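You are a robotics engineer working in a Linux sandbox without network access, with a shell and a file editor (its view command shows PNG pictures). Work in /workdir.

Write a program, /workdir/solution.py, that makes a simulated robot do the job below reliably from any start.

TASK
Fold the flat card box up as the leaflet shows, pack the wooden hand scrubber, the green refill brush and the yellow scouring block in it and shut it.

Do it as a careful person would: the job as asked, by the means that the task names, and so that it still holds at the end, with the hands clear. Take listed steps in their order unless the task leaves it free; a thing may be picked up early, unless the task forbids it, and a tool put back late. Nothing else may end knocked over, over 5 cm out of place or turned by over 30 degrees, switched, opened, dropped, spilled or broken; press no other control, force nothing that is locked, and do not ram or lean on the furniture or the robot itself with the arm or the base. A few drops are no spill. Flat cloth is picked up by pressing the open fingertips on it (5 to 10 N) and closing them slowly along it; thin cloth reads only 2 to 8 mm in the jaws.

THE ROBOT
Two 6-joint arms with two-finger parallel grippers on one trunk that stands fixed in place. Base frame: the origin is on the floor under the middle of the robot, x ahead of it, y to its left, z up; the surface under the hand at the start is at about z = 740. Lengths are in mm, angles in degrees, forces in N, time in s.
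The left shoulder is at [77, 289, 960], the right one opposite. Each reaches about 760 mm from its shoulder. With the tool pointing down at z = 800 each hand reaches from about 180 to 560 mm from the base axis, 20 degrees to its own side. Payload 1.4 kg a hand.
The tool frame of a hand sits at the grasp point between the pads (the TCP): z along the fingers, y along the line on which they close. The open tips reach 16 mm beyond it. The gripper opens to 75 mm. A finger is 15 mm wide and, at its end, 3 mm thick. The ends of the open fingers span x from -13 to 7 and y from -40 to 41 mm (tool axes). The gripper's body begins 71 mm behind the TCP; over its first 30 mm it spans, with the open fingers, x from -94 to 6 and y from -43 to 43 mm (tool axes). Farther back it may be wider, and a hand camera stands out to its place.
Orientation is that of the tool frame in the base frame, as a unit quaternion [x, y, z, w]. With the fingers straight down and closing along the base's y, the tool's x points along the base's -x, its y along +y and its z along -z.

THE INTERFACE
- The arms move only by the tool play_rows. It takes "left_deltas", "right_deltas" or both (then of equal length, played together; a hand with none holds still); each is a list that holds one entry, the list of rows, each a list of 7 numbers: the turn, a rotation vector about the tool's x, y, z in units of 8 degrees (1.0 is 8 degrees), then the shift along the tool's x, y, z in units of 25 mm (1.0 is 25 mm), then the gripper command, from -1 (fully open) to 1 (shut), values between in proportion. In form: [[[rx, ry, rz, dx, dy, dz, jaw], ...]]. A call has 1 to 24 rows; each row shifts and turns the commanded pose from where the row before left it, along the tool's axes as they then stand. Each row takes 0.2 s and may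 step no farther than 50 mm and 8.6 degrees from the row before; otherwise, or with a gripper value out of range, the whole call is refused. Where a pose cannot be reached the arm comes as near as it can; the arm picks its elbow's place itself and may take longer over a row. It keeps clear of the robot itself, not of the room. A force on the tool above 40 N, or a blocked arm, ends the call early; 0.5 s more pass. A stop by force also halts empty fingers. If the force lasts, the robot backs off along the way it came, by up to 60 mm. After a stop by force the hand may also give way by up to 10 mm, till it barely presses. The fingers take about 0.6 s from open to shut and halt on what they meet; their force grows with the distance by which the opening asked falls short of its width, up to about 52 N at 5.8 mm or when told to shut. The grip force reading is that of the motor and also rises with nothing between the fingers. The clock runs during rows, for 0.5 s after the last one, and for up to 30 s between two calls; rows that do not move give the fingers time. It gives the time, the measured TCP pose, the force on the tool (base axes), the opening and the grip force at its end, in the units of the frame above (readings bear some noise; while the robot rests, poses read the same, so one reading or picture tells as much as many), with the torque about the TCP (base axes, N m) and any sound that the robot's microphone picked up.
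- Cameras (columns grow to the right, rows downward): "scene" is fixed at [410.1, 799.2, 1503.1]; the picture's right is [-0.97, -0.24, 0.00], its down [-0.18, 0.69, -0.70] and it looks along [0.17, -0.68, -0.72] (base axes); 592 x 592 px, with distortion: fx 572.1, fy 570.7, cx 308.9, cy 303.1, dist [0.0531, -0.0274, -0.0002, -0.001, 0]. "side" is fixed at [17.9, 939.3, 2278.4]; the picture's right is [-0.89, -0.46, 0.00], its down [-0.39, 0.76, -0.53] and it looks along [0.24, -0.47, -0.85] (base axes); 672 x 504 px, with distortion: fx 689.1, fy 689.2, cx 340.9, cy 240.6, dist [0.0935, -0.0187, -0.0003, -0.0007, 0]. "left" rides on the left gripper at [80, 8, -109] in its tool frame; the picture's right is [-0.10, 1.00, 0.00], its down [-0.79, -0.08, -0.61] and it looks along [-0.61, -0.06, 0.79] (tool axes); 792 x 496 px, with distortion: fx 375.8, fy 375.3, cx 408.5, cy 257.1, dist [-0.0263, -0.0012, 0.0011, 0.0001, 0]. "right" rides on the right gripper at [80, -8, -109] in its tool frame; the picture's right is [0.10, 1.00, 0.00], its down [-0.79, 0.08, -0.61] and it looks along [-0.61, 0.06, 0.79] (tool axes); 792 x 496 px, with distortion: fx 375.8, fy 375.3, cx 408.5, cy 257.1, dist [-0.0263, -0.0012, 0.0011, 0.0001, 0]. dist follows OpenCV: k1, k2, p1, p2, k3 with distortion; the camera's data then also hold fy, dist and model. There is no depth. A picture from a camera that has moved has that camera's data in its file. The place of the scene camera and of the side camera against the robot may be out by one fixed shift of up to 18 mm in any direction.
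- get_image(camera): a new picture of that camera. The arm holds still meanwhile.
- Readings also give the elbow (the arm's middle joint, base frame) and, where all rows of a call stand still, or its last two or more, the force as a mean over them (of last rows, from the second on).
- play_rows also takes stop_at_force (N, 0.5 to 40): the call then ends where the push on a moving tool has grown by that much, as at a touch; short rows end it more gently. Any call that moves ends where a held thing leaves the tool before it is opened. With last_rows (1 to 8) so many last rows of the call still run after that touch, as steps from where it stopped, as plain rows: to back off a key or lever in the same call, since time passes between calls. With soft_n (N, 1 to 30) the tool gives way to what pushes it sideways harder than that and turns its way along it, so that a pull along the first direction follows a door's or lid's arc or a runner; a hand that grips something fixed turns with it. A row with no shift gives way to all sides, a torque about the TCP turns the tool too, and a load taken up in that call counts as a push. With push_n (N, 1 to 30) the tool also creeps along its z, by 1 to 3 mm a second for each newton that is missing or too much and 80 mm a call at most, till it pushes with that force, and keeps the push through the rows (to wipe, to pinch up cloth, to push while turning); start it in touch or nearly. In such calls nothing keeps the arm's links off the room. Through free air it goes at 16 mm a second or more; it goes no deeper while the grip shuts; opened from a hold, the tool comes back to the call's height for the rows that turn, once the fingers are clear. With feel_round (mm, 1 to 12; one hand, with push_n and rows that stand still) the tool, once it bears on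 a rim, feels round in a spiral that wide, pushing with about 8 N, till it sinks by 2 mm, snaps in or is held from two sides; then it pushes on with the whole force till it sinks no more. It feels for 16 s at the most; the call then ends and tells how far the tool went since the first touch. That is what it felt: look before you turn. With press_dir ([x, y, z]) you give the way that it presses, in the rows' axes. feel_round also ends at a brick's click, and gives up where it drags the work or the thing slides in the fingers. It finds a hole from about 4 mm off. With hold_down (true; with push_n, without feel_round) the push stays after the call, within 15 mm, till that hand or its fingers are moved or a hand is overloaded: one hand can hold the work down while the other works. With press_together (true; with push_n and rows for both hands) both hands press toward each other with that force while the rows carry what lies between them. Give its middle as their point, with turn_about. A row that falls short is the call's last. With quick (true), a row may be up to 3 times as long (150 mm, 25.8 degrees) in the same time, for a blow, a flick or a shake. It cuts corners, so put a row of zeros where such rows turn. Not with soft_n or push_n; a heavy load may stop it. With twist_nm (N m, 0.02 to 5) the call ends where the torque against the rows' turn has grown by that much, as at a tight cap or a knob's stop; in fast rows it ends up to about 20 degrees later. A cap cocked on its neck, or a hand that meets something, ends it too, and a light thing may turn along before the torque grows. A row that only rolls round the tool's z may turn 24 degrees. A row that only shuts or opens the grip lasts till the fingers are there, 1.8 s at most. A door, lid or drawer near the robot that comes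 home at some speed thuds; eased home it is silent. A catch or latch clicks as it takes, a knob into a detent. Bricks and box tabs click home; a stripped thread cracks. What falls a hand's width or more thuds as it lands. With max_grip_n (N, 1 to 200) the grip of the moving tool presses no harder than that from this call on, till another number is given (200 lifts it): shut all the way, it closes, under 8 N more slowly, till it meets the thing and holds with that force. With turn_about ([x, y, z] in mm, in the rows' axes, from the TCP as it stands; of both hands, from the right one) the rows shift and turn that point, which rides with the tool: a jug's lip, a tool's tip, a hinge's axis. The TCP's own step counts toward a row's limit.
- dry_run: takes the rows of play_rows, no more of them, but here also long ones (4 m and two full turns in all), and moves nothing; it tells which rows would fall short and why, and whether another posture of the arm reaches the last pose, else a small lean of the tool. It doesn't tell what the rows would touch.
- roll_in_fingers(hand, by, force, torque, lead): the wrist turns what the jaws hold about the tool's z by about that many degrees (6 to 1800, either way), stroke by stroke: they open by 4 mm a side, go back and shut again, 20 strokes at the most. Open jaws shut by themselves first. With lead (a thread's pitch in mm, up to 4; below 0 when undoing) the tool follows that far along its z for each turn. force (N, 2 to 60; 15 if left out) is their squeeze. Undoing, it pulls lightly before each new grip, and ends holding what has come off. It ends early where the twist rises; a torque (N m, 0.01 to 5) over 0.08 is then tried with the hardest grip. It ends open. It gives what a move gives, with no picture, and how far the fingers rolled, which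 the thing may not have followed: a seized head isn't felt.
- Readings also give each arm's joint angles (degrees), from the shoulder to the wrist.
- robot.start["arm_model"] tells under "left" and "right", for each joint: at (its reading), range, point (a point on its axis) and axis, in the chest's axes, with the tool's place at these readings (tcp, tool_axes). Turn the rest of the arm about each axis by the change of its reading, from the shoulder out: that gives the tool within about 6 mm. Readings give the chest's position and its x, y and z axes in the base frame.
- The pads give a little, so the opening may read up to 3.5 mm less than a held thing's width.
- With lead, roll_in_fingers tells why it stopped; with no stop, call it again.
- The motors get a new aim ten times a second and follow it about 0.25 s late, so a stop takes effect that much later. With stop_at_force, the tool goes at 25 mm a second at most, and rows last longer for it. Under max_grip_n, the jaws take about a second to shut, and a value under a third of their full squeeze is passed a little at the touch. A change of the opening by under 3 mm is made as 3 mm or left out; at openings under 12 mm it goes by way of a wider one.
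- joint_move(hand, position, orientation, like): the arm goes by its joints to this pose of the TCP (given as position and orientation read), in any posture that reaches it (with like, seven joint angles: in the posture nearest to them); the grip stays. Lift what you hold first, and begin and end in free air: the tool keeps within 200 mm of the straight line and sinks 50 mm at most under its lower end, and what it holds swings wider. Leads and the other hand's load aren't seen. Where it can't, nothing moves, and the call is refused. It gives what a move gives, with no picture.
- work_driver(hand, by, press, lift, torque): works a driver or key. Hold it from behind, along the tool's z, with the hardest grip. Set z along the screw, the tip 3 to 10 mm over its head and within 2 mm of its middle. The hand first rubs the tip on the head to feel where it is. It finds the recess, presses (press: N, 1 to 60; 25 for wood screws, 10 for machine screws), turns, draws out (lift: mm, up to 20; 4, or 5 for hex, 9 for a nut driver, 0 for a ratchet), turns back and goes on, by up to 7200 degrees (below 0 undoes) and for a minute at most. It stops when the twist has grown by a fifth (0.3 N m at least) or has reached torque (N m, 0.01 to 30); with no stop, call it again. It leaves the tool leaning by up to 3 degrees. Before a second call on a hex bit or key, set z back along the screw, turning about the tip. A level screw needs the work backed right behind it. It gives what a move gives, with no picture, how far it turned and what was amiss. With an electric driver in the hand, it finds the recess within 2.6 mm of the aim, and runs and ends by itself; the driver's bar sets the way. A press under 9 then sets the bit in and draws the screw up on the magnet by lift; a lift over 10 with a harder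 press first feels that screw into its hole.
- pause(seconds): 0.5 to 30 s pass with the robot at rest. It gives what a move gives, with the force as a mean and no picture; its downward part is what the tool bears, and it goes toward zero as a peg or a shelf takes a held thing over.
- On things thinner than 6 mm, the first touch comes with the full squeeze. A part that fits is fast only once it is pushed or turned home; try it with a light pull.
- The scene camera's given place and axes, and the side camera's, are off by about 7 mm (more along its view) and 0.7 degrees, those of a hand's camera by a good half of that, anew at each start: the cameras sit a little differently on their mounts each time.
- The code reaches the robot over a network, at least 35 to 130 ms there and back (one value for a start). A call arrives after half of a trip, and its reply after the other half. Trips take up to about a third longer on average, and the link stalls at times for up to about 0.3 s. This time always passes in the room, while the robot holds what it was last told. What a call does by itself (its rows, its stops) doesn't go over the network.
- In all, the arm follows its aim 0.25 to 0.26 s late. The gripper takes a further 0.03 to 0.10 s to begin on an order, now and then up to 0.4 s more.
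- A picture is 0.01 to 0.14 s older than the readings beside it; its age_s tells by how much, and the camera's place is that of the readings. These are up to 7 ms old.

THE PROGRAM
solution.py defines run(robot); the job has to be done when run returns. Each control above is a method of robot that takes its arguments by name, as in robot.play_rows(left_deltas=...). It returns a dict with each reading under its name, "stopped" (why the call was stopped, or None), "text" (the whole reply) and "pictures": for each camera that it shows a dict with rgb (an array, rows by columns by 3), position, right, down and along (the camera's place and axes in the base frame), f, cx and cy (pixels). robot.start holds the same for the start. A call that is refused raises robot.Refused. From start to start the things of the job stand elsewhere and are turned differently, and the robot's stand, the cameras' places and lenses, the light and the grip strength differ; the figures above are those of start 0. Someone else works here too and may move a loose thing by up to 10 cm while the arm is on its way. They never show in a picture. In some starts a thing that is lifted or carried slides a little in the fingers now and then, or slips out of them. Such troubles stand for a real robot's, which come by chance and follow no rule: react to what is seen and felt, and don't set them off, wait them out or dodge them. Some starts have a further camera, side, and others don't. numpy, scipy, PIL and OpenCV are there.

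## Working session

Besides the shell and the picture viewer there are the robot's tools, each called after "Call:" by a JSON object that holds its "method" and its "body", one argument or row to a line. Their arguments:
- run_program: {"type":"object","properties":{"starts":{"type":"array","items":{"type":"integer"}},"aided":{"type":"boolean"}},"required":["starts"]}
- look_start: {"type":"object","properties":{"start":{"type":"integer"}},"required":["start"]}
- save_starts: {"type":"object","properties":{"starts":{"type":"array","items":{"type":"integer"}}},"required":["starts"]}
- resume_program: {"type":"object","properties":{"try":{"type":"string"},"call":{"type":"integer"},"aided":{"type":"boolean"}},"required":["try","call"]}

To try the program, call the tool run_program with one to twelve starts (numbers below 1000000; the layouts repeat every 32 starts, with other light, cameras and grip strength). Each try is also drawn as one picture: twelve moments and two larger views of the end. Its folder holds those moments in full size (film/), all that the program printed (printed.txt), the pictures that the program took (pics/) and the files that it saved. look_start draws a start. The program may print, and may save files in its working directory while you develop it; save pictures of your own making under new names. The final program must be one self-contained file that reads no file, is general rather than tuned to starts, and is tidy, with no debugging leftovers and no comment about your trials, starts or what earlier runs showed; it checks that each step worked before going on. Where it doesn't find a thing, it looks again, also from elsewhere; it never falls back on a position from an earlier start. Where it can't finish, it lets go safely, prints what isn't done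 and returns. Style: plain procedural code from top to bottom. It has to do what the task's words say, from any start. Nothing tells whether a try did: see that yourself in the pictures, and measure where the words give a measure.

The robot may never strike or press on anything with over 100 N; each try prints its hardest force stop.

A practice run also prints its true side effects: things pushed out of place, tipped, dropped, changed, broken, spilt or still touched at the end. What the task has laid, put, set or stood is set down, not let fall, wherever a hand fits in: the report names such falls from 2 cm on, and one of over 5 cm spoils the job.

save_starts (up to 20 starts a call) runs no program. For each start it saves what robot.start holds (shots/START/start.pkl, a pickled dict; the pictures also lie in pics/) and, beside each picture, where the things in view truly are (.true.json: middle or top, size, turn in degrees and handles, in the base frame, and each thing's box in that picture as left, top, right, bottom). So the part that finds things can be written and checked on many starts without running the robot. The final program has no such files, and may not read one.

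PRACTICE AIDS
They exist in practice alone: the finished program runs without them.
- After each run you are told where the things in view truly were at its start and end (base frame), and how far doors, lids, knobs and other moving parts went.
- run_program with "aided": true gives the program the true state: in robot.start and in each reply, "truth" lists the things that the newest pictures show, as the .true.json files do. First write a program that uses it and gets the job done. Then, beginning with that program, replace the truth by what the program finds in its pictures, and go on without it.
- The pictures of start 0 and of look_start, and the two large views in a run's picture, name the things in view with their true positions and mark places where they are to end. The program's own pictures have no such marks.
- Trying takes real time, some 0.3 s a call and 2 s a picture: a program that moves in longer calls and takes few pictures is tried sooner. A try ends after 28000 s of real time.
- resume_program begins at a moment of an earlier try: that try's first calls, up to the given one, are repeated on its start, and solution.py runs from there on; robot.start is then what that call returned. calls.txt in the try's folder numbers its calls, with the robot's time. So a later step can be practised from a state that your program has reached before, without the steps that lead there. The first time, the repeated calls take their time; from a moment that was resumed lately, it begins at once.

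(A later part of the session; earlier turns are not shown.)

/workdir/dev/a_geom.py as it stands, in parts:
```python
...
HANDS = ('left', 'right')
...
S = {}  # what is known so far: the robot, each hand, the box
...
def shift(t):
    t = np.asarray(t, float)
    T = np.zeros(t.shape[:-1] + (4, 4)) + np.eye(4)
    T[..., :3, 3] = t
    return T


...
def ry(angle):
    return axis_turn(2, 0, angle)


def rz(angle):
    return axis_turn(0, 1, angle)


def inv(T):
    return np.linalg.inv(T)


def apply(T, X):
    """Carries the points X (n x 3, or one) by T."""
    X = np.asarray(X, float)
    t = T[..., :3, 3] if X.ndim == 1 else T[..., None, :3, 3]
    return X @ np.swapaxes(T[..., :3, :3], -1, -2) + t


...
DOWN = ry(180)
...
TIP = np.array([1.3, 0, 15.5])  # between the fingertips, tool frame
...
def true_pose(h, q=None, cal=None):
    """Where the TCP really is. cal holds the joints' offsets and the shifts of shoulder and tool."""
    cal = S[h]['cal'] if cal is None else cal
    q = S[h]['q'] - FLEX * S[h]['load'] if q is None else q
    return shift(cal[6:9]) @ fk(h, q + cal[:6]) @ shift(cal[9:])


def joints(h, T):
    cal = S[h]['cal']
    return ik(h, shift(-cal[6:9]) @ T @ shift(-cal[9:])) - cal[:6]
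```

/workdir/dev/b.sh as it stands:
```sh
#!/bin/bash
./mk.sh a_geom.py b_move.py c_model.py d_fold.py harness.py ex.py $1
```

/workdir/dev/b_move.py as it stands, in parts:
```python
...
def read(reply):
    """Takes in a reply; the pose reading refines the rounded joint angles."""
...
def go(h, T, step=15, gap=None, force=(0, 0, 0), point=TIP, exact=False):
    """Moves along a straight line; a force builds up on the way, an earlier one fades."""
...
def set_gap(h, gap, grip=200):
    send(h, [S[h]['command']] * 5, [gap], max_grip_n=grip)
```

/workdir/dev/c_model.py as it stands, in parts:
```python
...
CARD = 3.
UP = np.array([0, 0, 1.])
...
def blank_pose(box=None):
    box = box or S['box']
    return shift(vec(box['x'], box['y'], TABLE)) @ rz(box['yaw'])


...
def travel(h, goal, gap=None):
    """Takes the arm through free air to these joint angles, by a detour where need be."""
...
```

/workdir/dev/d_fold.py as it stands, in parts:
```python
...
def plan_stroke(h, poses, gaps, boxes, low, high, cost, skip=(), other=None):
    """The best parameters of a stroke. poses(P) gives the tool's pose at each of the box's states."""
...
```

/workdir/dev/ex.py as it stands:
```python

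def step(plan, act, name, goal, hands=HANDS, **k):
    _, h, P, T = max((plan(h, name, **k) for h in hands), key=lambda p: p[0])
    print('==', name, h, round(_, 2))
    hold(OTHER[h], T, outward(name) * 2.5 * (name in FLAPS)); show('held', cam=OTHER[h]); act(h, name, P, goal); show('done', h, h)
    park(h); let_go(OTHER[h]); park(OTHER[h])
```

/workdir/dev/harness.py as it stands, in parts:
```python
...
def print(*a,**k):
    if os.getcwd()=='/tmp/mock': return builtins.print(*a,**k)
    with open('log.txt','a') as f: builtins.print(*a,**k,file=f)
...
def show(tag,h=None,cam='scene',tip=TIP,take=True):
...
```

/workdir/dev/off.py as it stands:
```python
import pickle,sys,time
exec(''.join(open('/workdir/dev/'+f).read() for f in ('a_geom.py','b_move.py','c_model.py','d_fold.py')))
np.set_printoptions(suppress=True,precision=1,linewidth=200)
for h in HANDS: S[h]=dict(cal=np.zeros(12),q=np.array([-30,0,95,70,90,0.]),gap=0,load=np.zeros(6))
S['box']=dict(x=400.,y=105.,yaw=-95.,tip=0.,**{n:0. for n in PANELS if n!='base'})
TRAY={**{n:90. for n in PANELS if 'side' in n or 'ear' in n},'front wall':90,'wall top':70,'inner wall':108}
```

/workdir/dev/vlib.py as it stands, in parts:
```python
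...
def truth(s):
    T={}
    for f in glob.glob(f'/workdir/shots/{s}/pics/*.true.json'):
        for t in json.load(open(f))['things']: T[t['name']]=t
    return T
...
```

View /workdir/runs/048_start12/film.png

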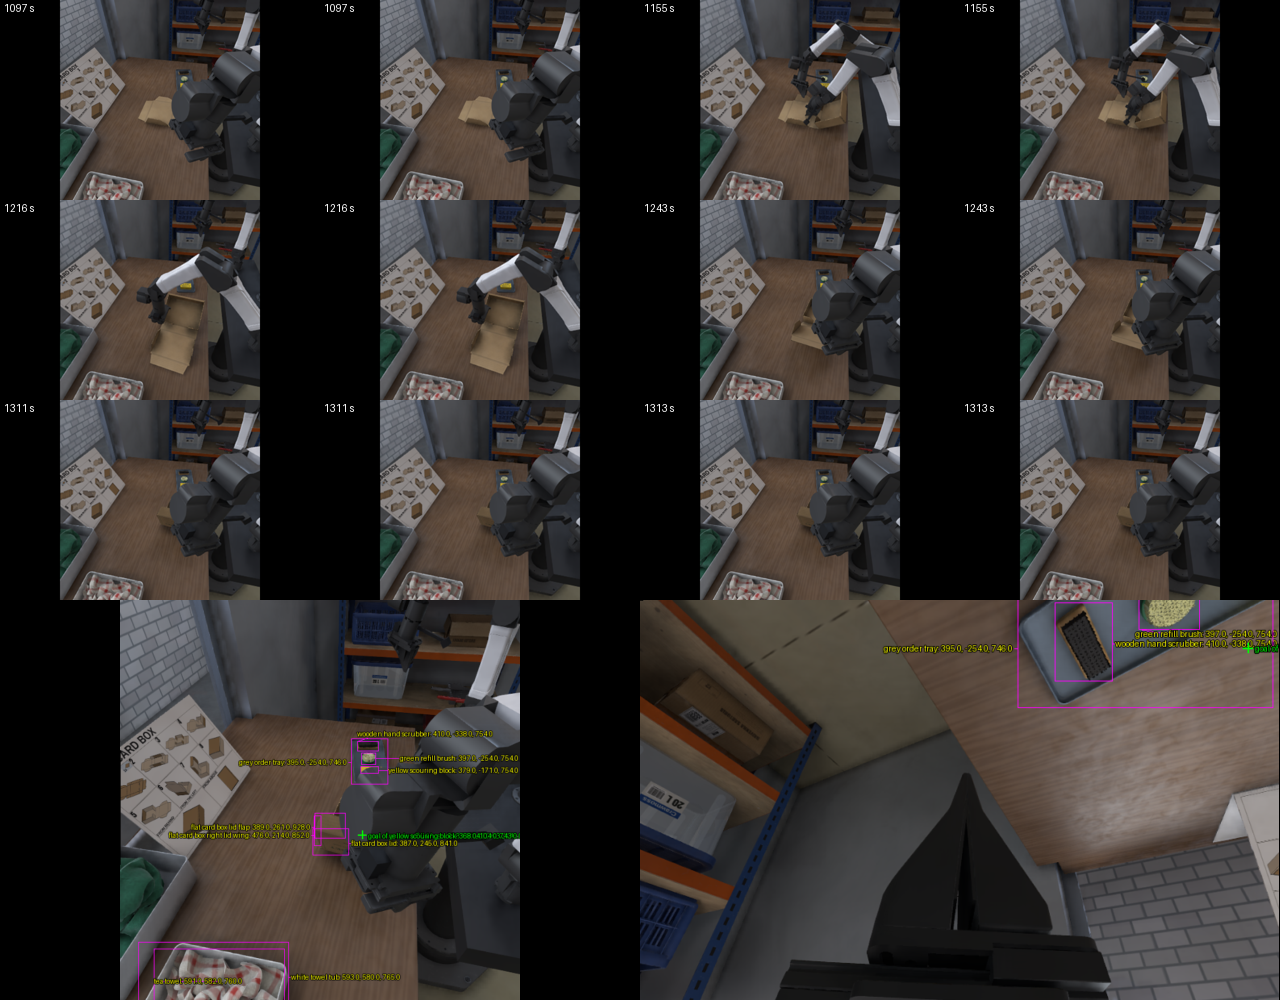

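```bash
cd /workdir/dev
cat > e_pack.py <<'EOF'


# ---------------------------------------------------------------- packing

ITEMS = {  # length, width, place across the box
    'yellow scouring block': (75, 45, -54), 'green refill brush': (49, 49, 7), 'wooden hand scrubber': (80, 32, 61)}
ITEM_HEIGHT = 20


def item_poses(name, P):
    """The grasp where the item lies and where it is to go. The parameters: the tool's lean along the item and
    its roll at either place, which for an item that is not round is one of two."""
    length, width, place = ITEMS[name]
    rolls = P[..., 1:] if length == width else 180. * (np.abs(P[..., 1:]) > 90)
    grasp = shift((7 + np.abs(P[..., :1]) / 12) * UP) @ ry(P[..., 0]) @ DOWN @ shift(-TIP + [0, 0, 3])
    return S[name] @ rz(rolls[..., 0]) @ grasp, blank_pose() @ shift([place, 4, CARD]) @ rz(90 + rolls[..., 1]) @ grasp


def plan_item(h, name):
    def poses(P):
        take, put = item_poses(name, P)
        return np.concatenate([take, shift(80 * UP) @ take, shift(80 * UP) @ put, put], -3)

    P, value = plan_stroke(h, poses, ITEMS[name][1] + np.array([24, 0, 0, 14]), None, (-45, -180, -180), (45, 180, 180),
                           lambda P: (P[:, 0] / 80)**2)
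    print(name, h, P.round(), round(value, 2))
    return value, h, P


def pack(name):
    _, h, P = max((plan_item(h, name) for h in HANDS), key=lambda plan: plan[0])
    take, put = item_poses(name, P)
    width = ITEMS[name][1]
    travel(h, joints(h, shift(60 * UP) @ take), min(width + 28, 75))
    go(h, shift(25 * UP) @ take, exact=True)
    go(h, take, exact=True)
    set_gap(h, 0, 15)
    set_gap(h, 0, 15)
    show('grip %.1f %.0fN' % (S['reply'][h + '_finger_gap'], S['reply'][h + '_gripper_force']), h, h, take=False)
    go(h, shift(80 * UP) @ take)
    travel(h, joints(h, shift(80 * UP) @ put))
    go(h, shift(70 * UP) @ put, exact=True)
    go(h, shift(5 * UP) @ put, exact=True)
    go(h, put, step=2, force=-2.5 * UP)
    show('put %.1f' % S['reply'][h + '_finger_gap'], h, h, take=False)
    go(h, true_pose(h))
    set_gap(h, width + 14)
    go(h, shift(80 * UP) @ put)
    show('left', h, h)
    t = S['truth'].get(name); print(t and (apply(inv(blank_pose()), t['centre']), t['yaw'], t['tilt']))
EOF
sed -i 's/d_fold.py harness/d_fold.py e_pack.py harness/' b.sh; sed -i "s/'d_fold.py')/'d_fold.py','e_pack.py')/" off.py
cat > /tmp/t.py <<'EOF'
exec(open('/workdir/dev/off.py').read())
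sys.path.insert(0,'/workdir/dev'); from vlib import truth
S['box'].update(TRAY,**{'back wall':39,'lid':30,'lid flap':45,'left lid wing':88,'right lid wing':88},x=368,y=101,yaw=-8)
import io,contextlib
for n in range(32):
    T=truth(n); o=''
    for name in ITEMS:
        t=T[name]; S[name]=shift([*t['centre'][:2],744])@rz(t['yaw'])
        with contextlib.redirect_stdout(io.StringIO()): v,h,P=max((plan_item(h,name) for h in HANDS),key=lambda p:p[0])
        o+='  (%3d %4d %4d) %s %5.2f %3d'%(*t['centre'][:2],t['yaw'],h[0],v,P[0])
    g=T['grey order tray']; print(n,o,g['centre'][:2],g['yaw'],flush=True)
EOF
OPENBLAS_NUM_THREADS=1 python3 /tmp/t.py
```

```text
0   (527 -235 -100) r -1.14  -4  (443 -227   83) r -0.00   0  (359 -213  -93) r -1.28 -16 [443.0, -224.0] -97.0
1   (304 -259   95) r -1.14  -4  (388 -244  -82) r -0.00   0  (472 -235  102) r -1.28 -16 [388.0, -247.0] 98.0
2   (545 -251  173) r -1.14  -4  (548 -166   -4) r -0.02 -10  (557  -82  180) r -1.28 -16 [551.0, -167.0] 176.0
3   (520 -130 -109) r -1.14  -4  (438 -109   74) r -0.00   0  (357  -82 -102) l -1.24   0 [439.0, -106.0] -106.0Traceback (most recent call last):
  File "/tmp/t.py", line 11, in <module>
    g=T['grey order tray']; print(n,o,g['centre'][:2],g['yaw'],flush=True)
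      ~^^^^^^^^^^^^^^^^^^^
KeyError: 'grey order tray'
```

```bash
cd /workdir/dev && python3 - <<'EOF'
s=open('e_pack.py').read()
s=s.replace("""ITEMS = {  # length, width, place across the box
    'yellow scouring block': (75, 45, -54), 'green refill brush': (49, 49, 7), 'wooden hand scrubber': (80, 32, 61)}""","""ITEMS = {  # length, width, place and turn in the box
    'wooden hand scrubber': (80, 32, (35, -20, CARD), 0), 'green refill brush': (49, 49, (26, 33, CARD), 0),
    'yellow scouring block': (75, 45, (-41, 4, CARD), 90)}""")
s=s.replace("length, width, place = ITEMS[name]","length, width, place, yaw = ITEMS[name]").replace("shift([place, 4, CARD]) @ rz(90 + rolls[..., 1])","shift(place) @ rz(yaw + rolls[..., 1])").replace("[24, 0, 0, 14]","[24, 0, 0, 10]")
open('e_pack.py','w').write(s)
EOF
sed -i "s/g=T\['grey order tray'\]; print(n,o,g\['centre'\]\[:2\],g\['yaw'\],flush=True)/print(n,o,[k for k in T if 'tray' in k],flush=True)/" /tmp/t.py; OPENBLAS_NUM_THREADS=1 python3 /tmp/t.py
```

```text
0   (359 -213  -93) r -0.01  -8  (443 -227   83) r -0.05 -18  (527 -235 -100) r -0.01  -6 ['grey order tray']
1   (472 -235  102) r -0.01  -8  (388 -244  -82) r -0.05 -18  (304 -259   95) r -0.01  -6 ['grey order tray']
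2   (557  -82  180) r -0.05 -17  (548 -166   -4) r -0.05 -18  (545 -251  173) r -0.01  -6 ['grey order tray']
3   (357  -82 -102) l -0.00  -1  (438 -109   74) r -0.05 -18  (520 -130 -109) r -0.01  -6 ['grey order tray']
4   (518  -73  140) r -0.02 -10  (457 -132  -44) r -0.05 -18  (400 -195  133) r -0.01  -6 []
5   (657 -171   50) r -1.08 -45  (598 -110 -134) r -0.09 -23  (535  -53   43) r -0.04 -15 []
6   (576 -315   80) r -0.51  -7  (495 -292 -104) r -0.05 -18  (411 -275   73) r -0.01  -6 ['grey order tray']
7   (352 -306  -40) r -0.01  -8  (413 -247  136) r -0.05 -18  (470 -183  -47) r -0.01  -6 ['grey order tray']
8   (524 -156   63) r -0.01  -8  (453 -110 -121) r -0.05 -18  (378  -69   56) l -0.00   0 []
9   (485  -87  104) r -0.01  -8  (400  -99  -80) l -0.03 -13  (317 -116   97) l -0.00  -4 ['grey order tray']
10   (485 -145  -85) r -0.01  -8  (570 -147   91) r -0.05 -18  (655 -143  -92) r -13.23  13 []
11   (596 -323   45) r -0.05 -18  (543 -257 -139) r -0.05 -18  (485 -194   38) r -0.01  -6 []
12   (410 -338   14) r -0.01  -8  (397 -254 -170) r -0.05 -18  (379 -171    7) r -0.01  -6 ['grey order tray']
13   (434 -106  102) r -0.01  -8  (350 -116  -82) l -0.00   0  (266 -131   95) l -0.00  -2 ['grey order tray']
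14   (429 -173  -68) r -0.01  -8  (511 -150  108) r -0.05 -18  (591 -121  -75) l -8.30  32 ['grey order tray']
15   (324 -268  -58) r -0.01  -8  (400 -230  118) r -0.05 -18  (474 -187  -65) r -0.01  -6 []
16   (548 -228   21) r -0.01  -8  (527 -145 -163) r -0.05 -18  (500  -65   14) r -0.01  -7 ['grey order tray']
17   (618   11  100) l -7.01  20  (533    6  -84) l -0.07 -20  (449   -5   93) l -0.00  -4 ['grey order tray']
18   (383 -206   84) r -0.01  -8  (300 -188 -100) l -0.05 -17  (215 -176   77) r -4.60  -2 ['grey order tray']
19   (345  -85 -163) l -0.00   0  (362 -168   13) r -0.05 -18  (384 -250 -170) r -0.01  -6 ['grey order tray']
20   (305 -216 -101) r -0.01  -8  (386 -241   75) r -0.05 -18  (469 -260 -108) r -0.01  -6 ['grey order tray']
21   (282 -288   13) r -1.22  11  (272 -203 -171) l -0.05 -17  (256 -120    6) l -2.03  16 ['grey order tray']
22   (403 -165  -83) r -0.01  -8  (489 -163   93) r -0.05 -18  (573 -155  -90) r -0.17 -32 []
23   (616 -153  120) r -6.67  33  (539 -187  -64) r -0.05 -18  (464 -227  113) r -0.01  -6 ['grey order tray']
24   (596 -163   81) r -3.74 -33  (514 -141 -103) r -0.05 -18  (430 -124   74) r -0.01  -6 []
25   (683 -269   97) r -18.18  -7  (598 -271  -87) r -0.05 -18  (513 -279   90) r -0.01  -6 []
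26   (387 -176  151) r -0.01  -8  (339 -245  -33) r -0.05 -18  (295 -318  144) r -0.86  -3 ['grey order tray']
27   (404 -106  179) r -0.01  -8  (395 -190   -5) r -0.05 -18  (391 -275  172) r -0.01  -6 ['grey order tray']
28   (504  -78  137) r -0.01  -8  (440 -134  -47) r -0.05 -18  (379 -193  130) r -0.01  -6 ['grey order tray']
29   (566  -66  156) r -0.11 -26  (524 -140  -28) r -0.05 -18  (487 -216  149) r -0.01  -6 []
30   (617 -126  113) l -10.69  28  (535 -150  -71) r -0.05 -18  (456 -180  106) r -0.01  -6 ['grey order tray']
31   (617 -130  100) r -10.95  12  (533 -135  -84) r -0.05 -18  (448 -146   93) r -0.01  -6 []
```

```bash
cd /workdir && ls dev && cat dev/b.sh && wc -l dev/*.py
```

```text
a_geom.py
an4.py
an5.py
an6.py
an7.py
an8.py
arm.py
b.sh
b_move.py
blank0.py
body0.py
c_model.py
c_model_old.py
cal.py
ck.sh
d_fold.py
d_fold_old.py
d_fold_old2.py
e10.py
e11.py
e12.py
e13.py
e14.py
e15.py
e16.py
e17.py
e18.py
e19.py
e2.py
e20.py
e21.py
e22.py
e3.py
e4.py
e5.py
e6.py
e7.py
e8.py
e9.py
e_pack.py
ex.py
fing0.py
harness.py
kin0.py
mk.sh
mock.py
mockfix.py
off.py
plot.py
pr.sh
sheet.py
top.py
vis.py
vlib.py
#!/bin/bash
./mk.sh a_geom.py b_move.py c_model.py d_fold.py e_pack.py harness.py ex.py $1
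   175 dev/a_geom.py
    32 dev/an4.py
     8 dev/an5.py
    17 dev/an6.py
     8 dev/an7.py
     7 dev/an8.py
   108 dev/arm.py
   148 dev/b_move.py
    58 dev/blank0.py
    23 dev/body0.py
   217 dev/c_model.py
   188 dev/c_model_old.py
   114 dev/cal.py
   370 dev/d_fold.py
   191 dev/d_fold_old.py
   343 dev/d_fold_old2.py
    17 dev/e10.py
    23 dev/e11.py
    44 dev/e12.py
    14 dev/e13.py
     7 dev/e14.py
     6 dev/e15.py
    18 dev/e16.py
    12 dev/e17.py
     9 dev/e18.py
    23 dev/e19.py
    18 dev/e2.py
    11 dev/e20.py
     7 dev/e21.py
     8 dev/e22.py
    13 dev/e3.py
    25 dev/e4.py
    16 dev/e5.py
    16 dev/e6.py
    19 dev/e7.py
    19 dev/e8.py
    44 dev/e9.py
    51 dev/e_pack.py
     7 dev/ex.py
    58 dev/fing0.py
    43 dev/harness.py
    36 dev/kin0.py
    30 dev/mock.py
     0 dev/mockfix.py
     6 dev/off.py
    12 dev/plot.py
    14 dev/sheet.py
    13 dev/top.py
    40 dev/vis.py
    28 dev/vlib.py
  2714 total
```

```bash
cd /workdir/dev && cat a_geom.py b_move.py
```

```text
import cv2
import numpy as np
from scipy.ndimage import map_coordinates
from scipy.optimize import least_squares
from scipy.spatial.transform import Rotation

HANDS = ('left', 'right')
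SIDE = {'left': 1, 'right': -1}
OTHER = {'left': 'right', 'right': 'left'}
TABLE = 740.
S = {}  # what is known so far: the robot, each hand, the box


class Setback(Exception):
    """A step did not work."""


# ---------------------------------------------------------------- poses (4 x 4, any batch shape)

def vec(*parts):
    return np.stack(np.broadcast_arrays(*[np.asarray(p, float) for p in parts]), -1)


def shift(t):
    t = np.asarray(t, float)
    T = np.zeros(t.shape[:-1] + (4, 4)) + np.eye(4)
    T[..., :3, 3] = t
    return T


def turn(v):
    """Rotation by a rotation vector in degrees."""
    v = np.radians(v)
    T = shift(0 * v)
    T[..., :3, :3] = Rotation.from_rotvec(v.reshape(-1, 3)).as_matrix().reshape(v.shape + (3,))
    return T


def turn_of(T):
    return np.degrees(Rotation.from_matrix(T[:3, :3]).as_rotvec())


def axis_turn(i, j, angle):
    a = np.radians(angle)
    T = np.zeros(np.shape(a) + (4, 4)) + np.eye(4)
    T[..., i, i] = T[..., j, j] = np.cos(a)
    T[..., j, i] = np.sin(a)
    T[..., i, j] = -np.sin(a)
    return T


def rx(angle):
    return axis_turn(1, 2, angle)


def ry(angle):
    return axis_turn(2, 0, angle)


def rz(angle):
    return axis_turn(0, 1, angle)


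def inv(T):
    return np.linalg.inv(T)


def apply(T, X):
    """Carries the points X (n x 3, or one) by T."""
    X = np.asarray(X, float)
    t = T[..., :3, 3] if X.ndim == 1 else T[..., None, :3, 3]
    return X @ np.swapaxes(T[..., :3, :3], -1, -2) + t


def between(A, B, t):
    t = np.asarray(t, float)[..., None]
    return shift(t * (B - A)[:3, 3]) @ A @ turn(t * turn_of(inv(A) @ B))


def nudge(x, about):
    return shift(x[:3] + about) @ turn(x[3:6]) @ shift(-about)


def norm(v):
    return np.linalg.norm(v, axis=-1)


def cosd(a):
    return np.cos(np.radians(a))


def sind(a):
    return np.sin(np.radians(a))


def atand(y, x):
    return np.degrees(np.arctan2(y, x))


def wrap(a):
    return (a + 180) % 360 - 180


DOWN = ry(180)


# ---------------------------------------------------------------- the arm

LIMITS = np.array([[-148, 173], [-88, 118], [25, 175], [-88, 88], [2, 178], [-118, 118]], float)
UPPER, FORE, WRIST, TOOL = 264., np.array([245., 0, 60]), 74., np.array([44., 0, 166.25])
FRICTION = np.array([.42, 1.3, .9, .85, .85, .65])  # degrees of lag at which a joint starts to move
STIFFNESS = np.radians([80, 80, 80, 10, 10, 10]) * 1000  # N mm a degree
FLEX = .1  # share of a load's deflection that the links add to the motors'
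TIP = np.array([1.3, 0, 15.5])  # between the fingertips, tool frame


def shoulder(h):
    return np.array([60., 300 * SIDE[h], 960])


def links(h, q):
    """Frames of the six joints and of the TCP."""
    s, q = SIDE[h], np.moveaxis(np.asarray(q, float), -1, 0)
    F = [shift(shoulder(h)) @ rz(-s * q[0])]
    F.append(F[-1] @ shift([20, 0, 0]) @ ry(q[1]))
    F.append(F[-1] @ shift([0, 0, UPPER]) @ ry(q[2] - 90))
    F.append(F[-1] @ shift(FORE) @ ry(q[3] - 90))
    F.append(F[-1] @ shift([0, 0, -WRIST]) @ rx(s * (q[4] - 90)))
    F.append(F[-1] @ rz(s * q[5]))
    return F + [F[-1] @ DOWN @ shift(TOOL)]


def fk(h, q):
    return links(h, q)[6]


def jacobian(h, q, point):
    """Shift (mm) and turn of a point of the tool for each radian of each joint."""
    F, s = links(h, q), SIDE[h]
    axes = [f[..., :3, i] * k for f, i, k in zip(F, (2, 1, 1, 1, 0, 2), (-s, 1, 1, 1, s, s))]
    shifts = [np.cross(axis, apply(F[6], point) - f[..., :3, 3]) for f, axis in zip(F, axes)]
    return np.concatenate([np.stack(shifts, -1), np.stack(axes, -1)], -2)


def ik(h, T):
    s, w = SIDE[h], apply(T, -TOOL) - shoulder(h)
    heading = atand(w[..., 1], w[..., 0])
    L = rz(-heading) @ T
    roll = np.degrees(np.arcsin(np.clip(L[..., 1, 2], -1, 1)))
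    pitch = atand(-L[..., 0, 2], -L[..., 2, 2])
    out = norm(w[..., :2]) - 20 + WRIST * sind(pitch)
    up = w[..., 2] + WRIST * cosd(pitch)
    d, fore = np.hypot(out, up), norm(FORE)
    q2 = atand(out, up) - np.degrees(np.arccos(np.clip((UPPER**2 + d * d - fore**2) / (2 * UPPER * d), -1, 1)))
    elbow = np.degrees(np.arccos(np.clip((UPPER**2 + fore**2 - d * d) / (2 * UPPER * fore), -1, 1)))
    q3 = 180 + atand(FORE[2], FORE[0]) - elbow - np.maximum(d - UPPER - fore, 0)
    M = rx(-roll) @ ry(-pitch) @ L @ DOWN
    return vec(-s * heading, q2, q3, pitch + 180 - q2 - q3, 90 + s * roll, s * atand(M[..., 1, 0], M[..., 0, 0]))


def margin(q):
    return np.minimum(q - LIMITS[:, 0], LIMITS[:, 1] - q).min(-1)


def true_pose(h, q=None, cal=None):
    """Where the TCP really is. cal holds the joints' offsets and the shifts of shoulder and tool."""
    cal = S[h]['cal'] if cal is None else cal
    q = S[h]['q'] - FLEX * S[h]['load'] if q is None else q
    return shift(cal[6:9]) @ fk(h, q + cal[:6]) @ shift(cal[9:])


def joints(h, T):
    cal = S[h]['cal']
    return ik(h, shift(-cal[6:9]) @ T @ shift(-cal[9:])) - cal[:6]


# ---------------------------------------------------------------- moving

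def read_pose(h):
    T = shift(S['reply'][h + '_position'])
    T[:3, :3] = Rotation.from_quat(S['reply'][h + '_orientation']).as_matrix()
    return T


def read(reply):
    """Takes in a reply; the pose reading refines the rounded joint angles."""
    S['reply'] = reply
    for h in HANDS:
        q = np.delete(reply[h + '_joint angles'], 2)
        T, T0 = read_pose(h), fk(h, q)
        miss = np.r_[(T - T0)[:3, 3], np.radians(turn_of(T @ inv(T0)))]
        weight = np.repeat([10, 1000], 3)
        A = np.vstack([np.radians(jacobian(h, q, np.zeros(3))) * weight[:, None], np.eye(6) * 30])
        S[h]['q'] = q + np.linalg.lstsq(A, np.r_[miss * weight, np.zeros(6)], rcond=None)[0]


def relax(h):
    """Commands the pose in which the arm stands: after a stop its last command is unknown."""
    hand, reply = S[h], S['reply']
    hand['command'], hand['load'] = hand['q'].copy(), np.zeros(6)
    try:
        read(S['robot'].joint_move(hand=h, position=list(reply[h + '_position']),
                                   orientation=list(reply[h + '_orientation']), like=list(reply[h + '_joint angles'])))
    except S['robot'].Refused as e:
        print('REFUSED', e)


def send(h, commands, gaps=None, **options):
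    """Plays joint commands, one a row (more where the step is long), with the openings in mm."""
    hand, rows = S[h], []
    for i, q in enumerate(commands):
        q = np.clip(q, LIMITS[:, 0] - [0, 0, 9, 0, 0, 0], LIMITS[:, 1])
        step = inv(fk(h, hand['command'])) @ fk(h, q)
        n = int(max(norm(step[:3, 3]) / 42, norm(turn_of(step)) / 7.5)) + 1
        T = fk(h, np.linspace(hand['command'], q, n + 1))
        hand['command'] = q
        if gaps is not None:
            hand['gap'] = float(gaps[min(i, len(gaps) - 1)])
        for step in inv(T[:-1]) @ T[1:]:
            rows.append(np.r_[turn_of(step) / 8, step[:3, 3] / 25, 1 - hand['gap'] / 37.5].tolist())
    for i in range(0, len(rows), 24):
        read(S['robot'].play_rows(**{h + '_deltas': [rows[i:i + 24]]}, **options))
        odd = [l for l in S['reply']['text'].split('\n') if not l.startswith(('left', 'right', 't:', 'chest', ' right j', ' left j')) and 'joints allow' not in l]
        if odd:
            print('ODD', odd, [k for k in S['reply'] if not k.startswith(('left_', 'right_', 'chest'))])
        if 'held thing' in (S['reply']['stopped'] or ''):
            for arm in (OTHER[h], h):
                wanted, load = S[arm]['command'], S[arm]['load']
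                relax(arm)
                send(arm, [wanted] * 2)
                S[arm]['load'] = load
            return
        if S['reply']['stopped'] or 'out of reach' in S['reply']['text']:
            print('STOP', S['reply']['stopped'], [l for l in S['reply']['text'].split('\n') if 'out of reach' in l])
            for arm in HANDS:
                relax(arm)
            raise Setback(f'the {h} arm was held up')


def load_for(h, q, force, point=TIP):
    """The joints' deflection with which a point of the tool pushes with this force."""
    return (np.asarray(force, float)[..., None] * jacobian(h, q, point)[..., :3, :]).sum(-2) / STIFFNESS


def follow(h, path, gaps=None, load=0., tail=2):
    """Runs through joint positions, with the lag of friction and of a load added in advance."""
    hand, commands = S[h], []
    last = hand['q'] - FLEX * hand['load']
    drag = np.clip((hand['command'] - hand['q'] - hand['load']) / FRICTION, -1, 1)
    loads = np.broadcast_to(load, np.shape(path))
    for q, load in zip(path, loads):
        drag = np.clip(drag + (q - last) / .15 + (load - hand['load']) / FRICTION, -1, 1)
        commands.append(q + FRICTION * drag + (1 + FLEX) * load)
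        last, hand['load'] = q, load
    send(h, commands + commands[-1:] * tail, gaps)


def settle(h, q):
    """Takes out what is left of the lag, in free air."""
    hand = S[h]
    for _ in range(4):
        if norm(apply(fk(h, q), TIP) - apply(fk(h, hand['q']), TIP)) < 1.2:
            break
        miss, lag = q - hand['q'], hand['command'] - hand['q']
        command = np.where(lag * np.sign(miss) > .75 * FRICTION, hand['command'] + .9 * miss,
                           q + .85 * FRICTION * np.sign(miss))
        send(h, [np.where(np.abs(miss) < .08, hand['command'], command)] * 2)


def line(h, T, step=15):
    A = true_pose(h)
    n = int(max(norm((T - A)[:3, 3]) / step, norm(turn_of(inv(A) @ T)) / 6)) + 1
    return joints(h, between(A, T, np.arange(1, n + 1) / n))


def go(h, T, step=15, gap=None, force=(0, 0, 0), point=TIP, exact=False):
    """Moves along a straight line; a force builds up on the way, an earlier one fades."""
    path = line(h, T, step)
    load = np.linspace(S[h]['load'], load_for(h, path[-1], force, point), len(path) + 1)[1:]
    follow(h, path, None if gap is None else [gap], load)
    if exact:
        settle(h, path[-1])


def split_load(h, q, load, point):
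    """A load as a force at this point of the tool, and what that leaves over."""
    force = np.linalg.lstsq(load_for(h, q, np.eye(3), point).T, load, rcond=None)[0]
    return force, np.clip(load - load_for(h, q, force, point), -2, 2)


def lag(h, q, point):
    """How far a point of the tool is from where these joint angles would put it."""
    miss = apply(fk(h, q), point) - apply(fk(h, S[h]['q'] - FLEX * S[h]['load']), point)
    if norm(miss) > 30:
        raise Setback(f'the {h} hand is far off its path')
    return miss


def push(h, poses, ways, force, gaps=None, most=12., point=TIP):
    """Moves through poses while pushing along these ways. Gives the force that the lag at the end calls for."""
    path = joints(h, poses)
    loads = load_for(h, path, ways, point)
    follow(h, path, gaps, force * loads, tail=1)
    give = ways[-1] @ jacobian(h, path[-1], point)[:3] @ np.radians(loads[-1])
    force = np.clip(force + .8 * lag(h, path[-1], point) @ ways[-1] / give, 0, most)
    follow(h, path[-1:], None, force * loads[-1], tail=1)
    return force


def servo(h, poses, gaps=None, most=12., gain=.8, point=TIP):
    """Moves through poses against a load, which is learnt from the lag and kept under most (N)."""
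    path = joints(h, poses)
    force, rest = split_load(h, S[h]['q'], S[h]['load'], point)
    follow(h, path, gaps, load_for(h, path, force, point) + rest, tail=1)
    lag(h, path[-1], point)
    force, rest = split_load(h, path[-1], (1 + gain * FLEX) * S[h]['load'] + gain * (path[-1] - S[h]['q']), point)
    follow(h, path[-1:], None, load_for(h, path[-1], force * min(1, most / (norm(force) + 1e-6)), point) + rest, tail=1)
    return norm(force)


def set_gap(h, gap, grip=200):
    send(h, [S[h]['command']] * 5, [gap], max_grip_n=grip)
```

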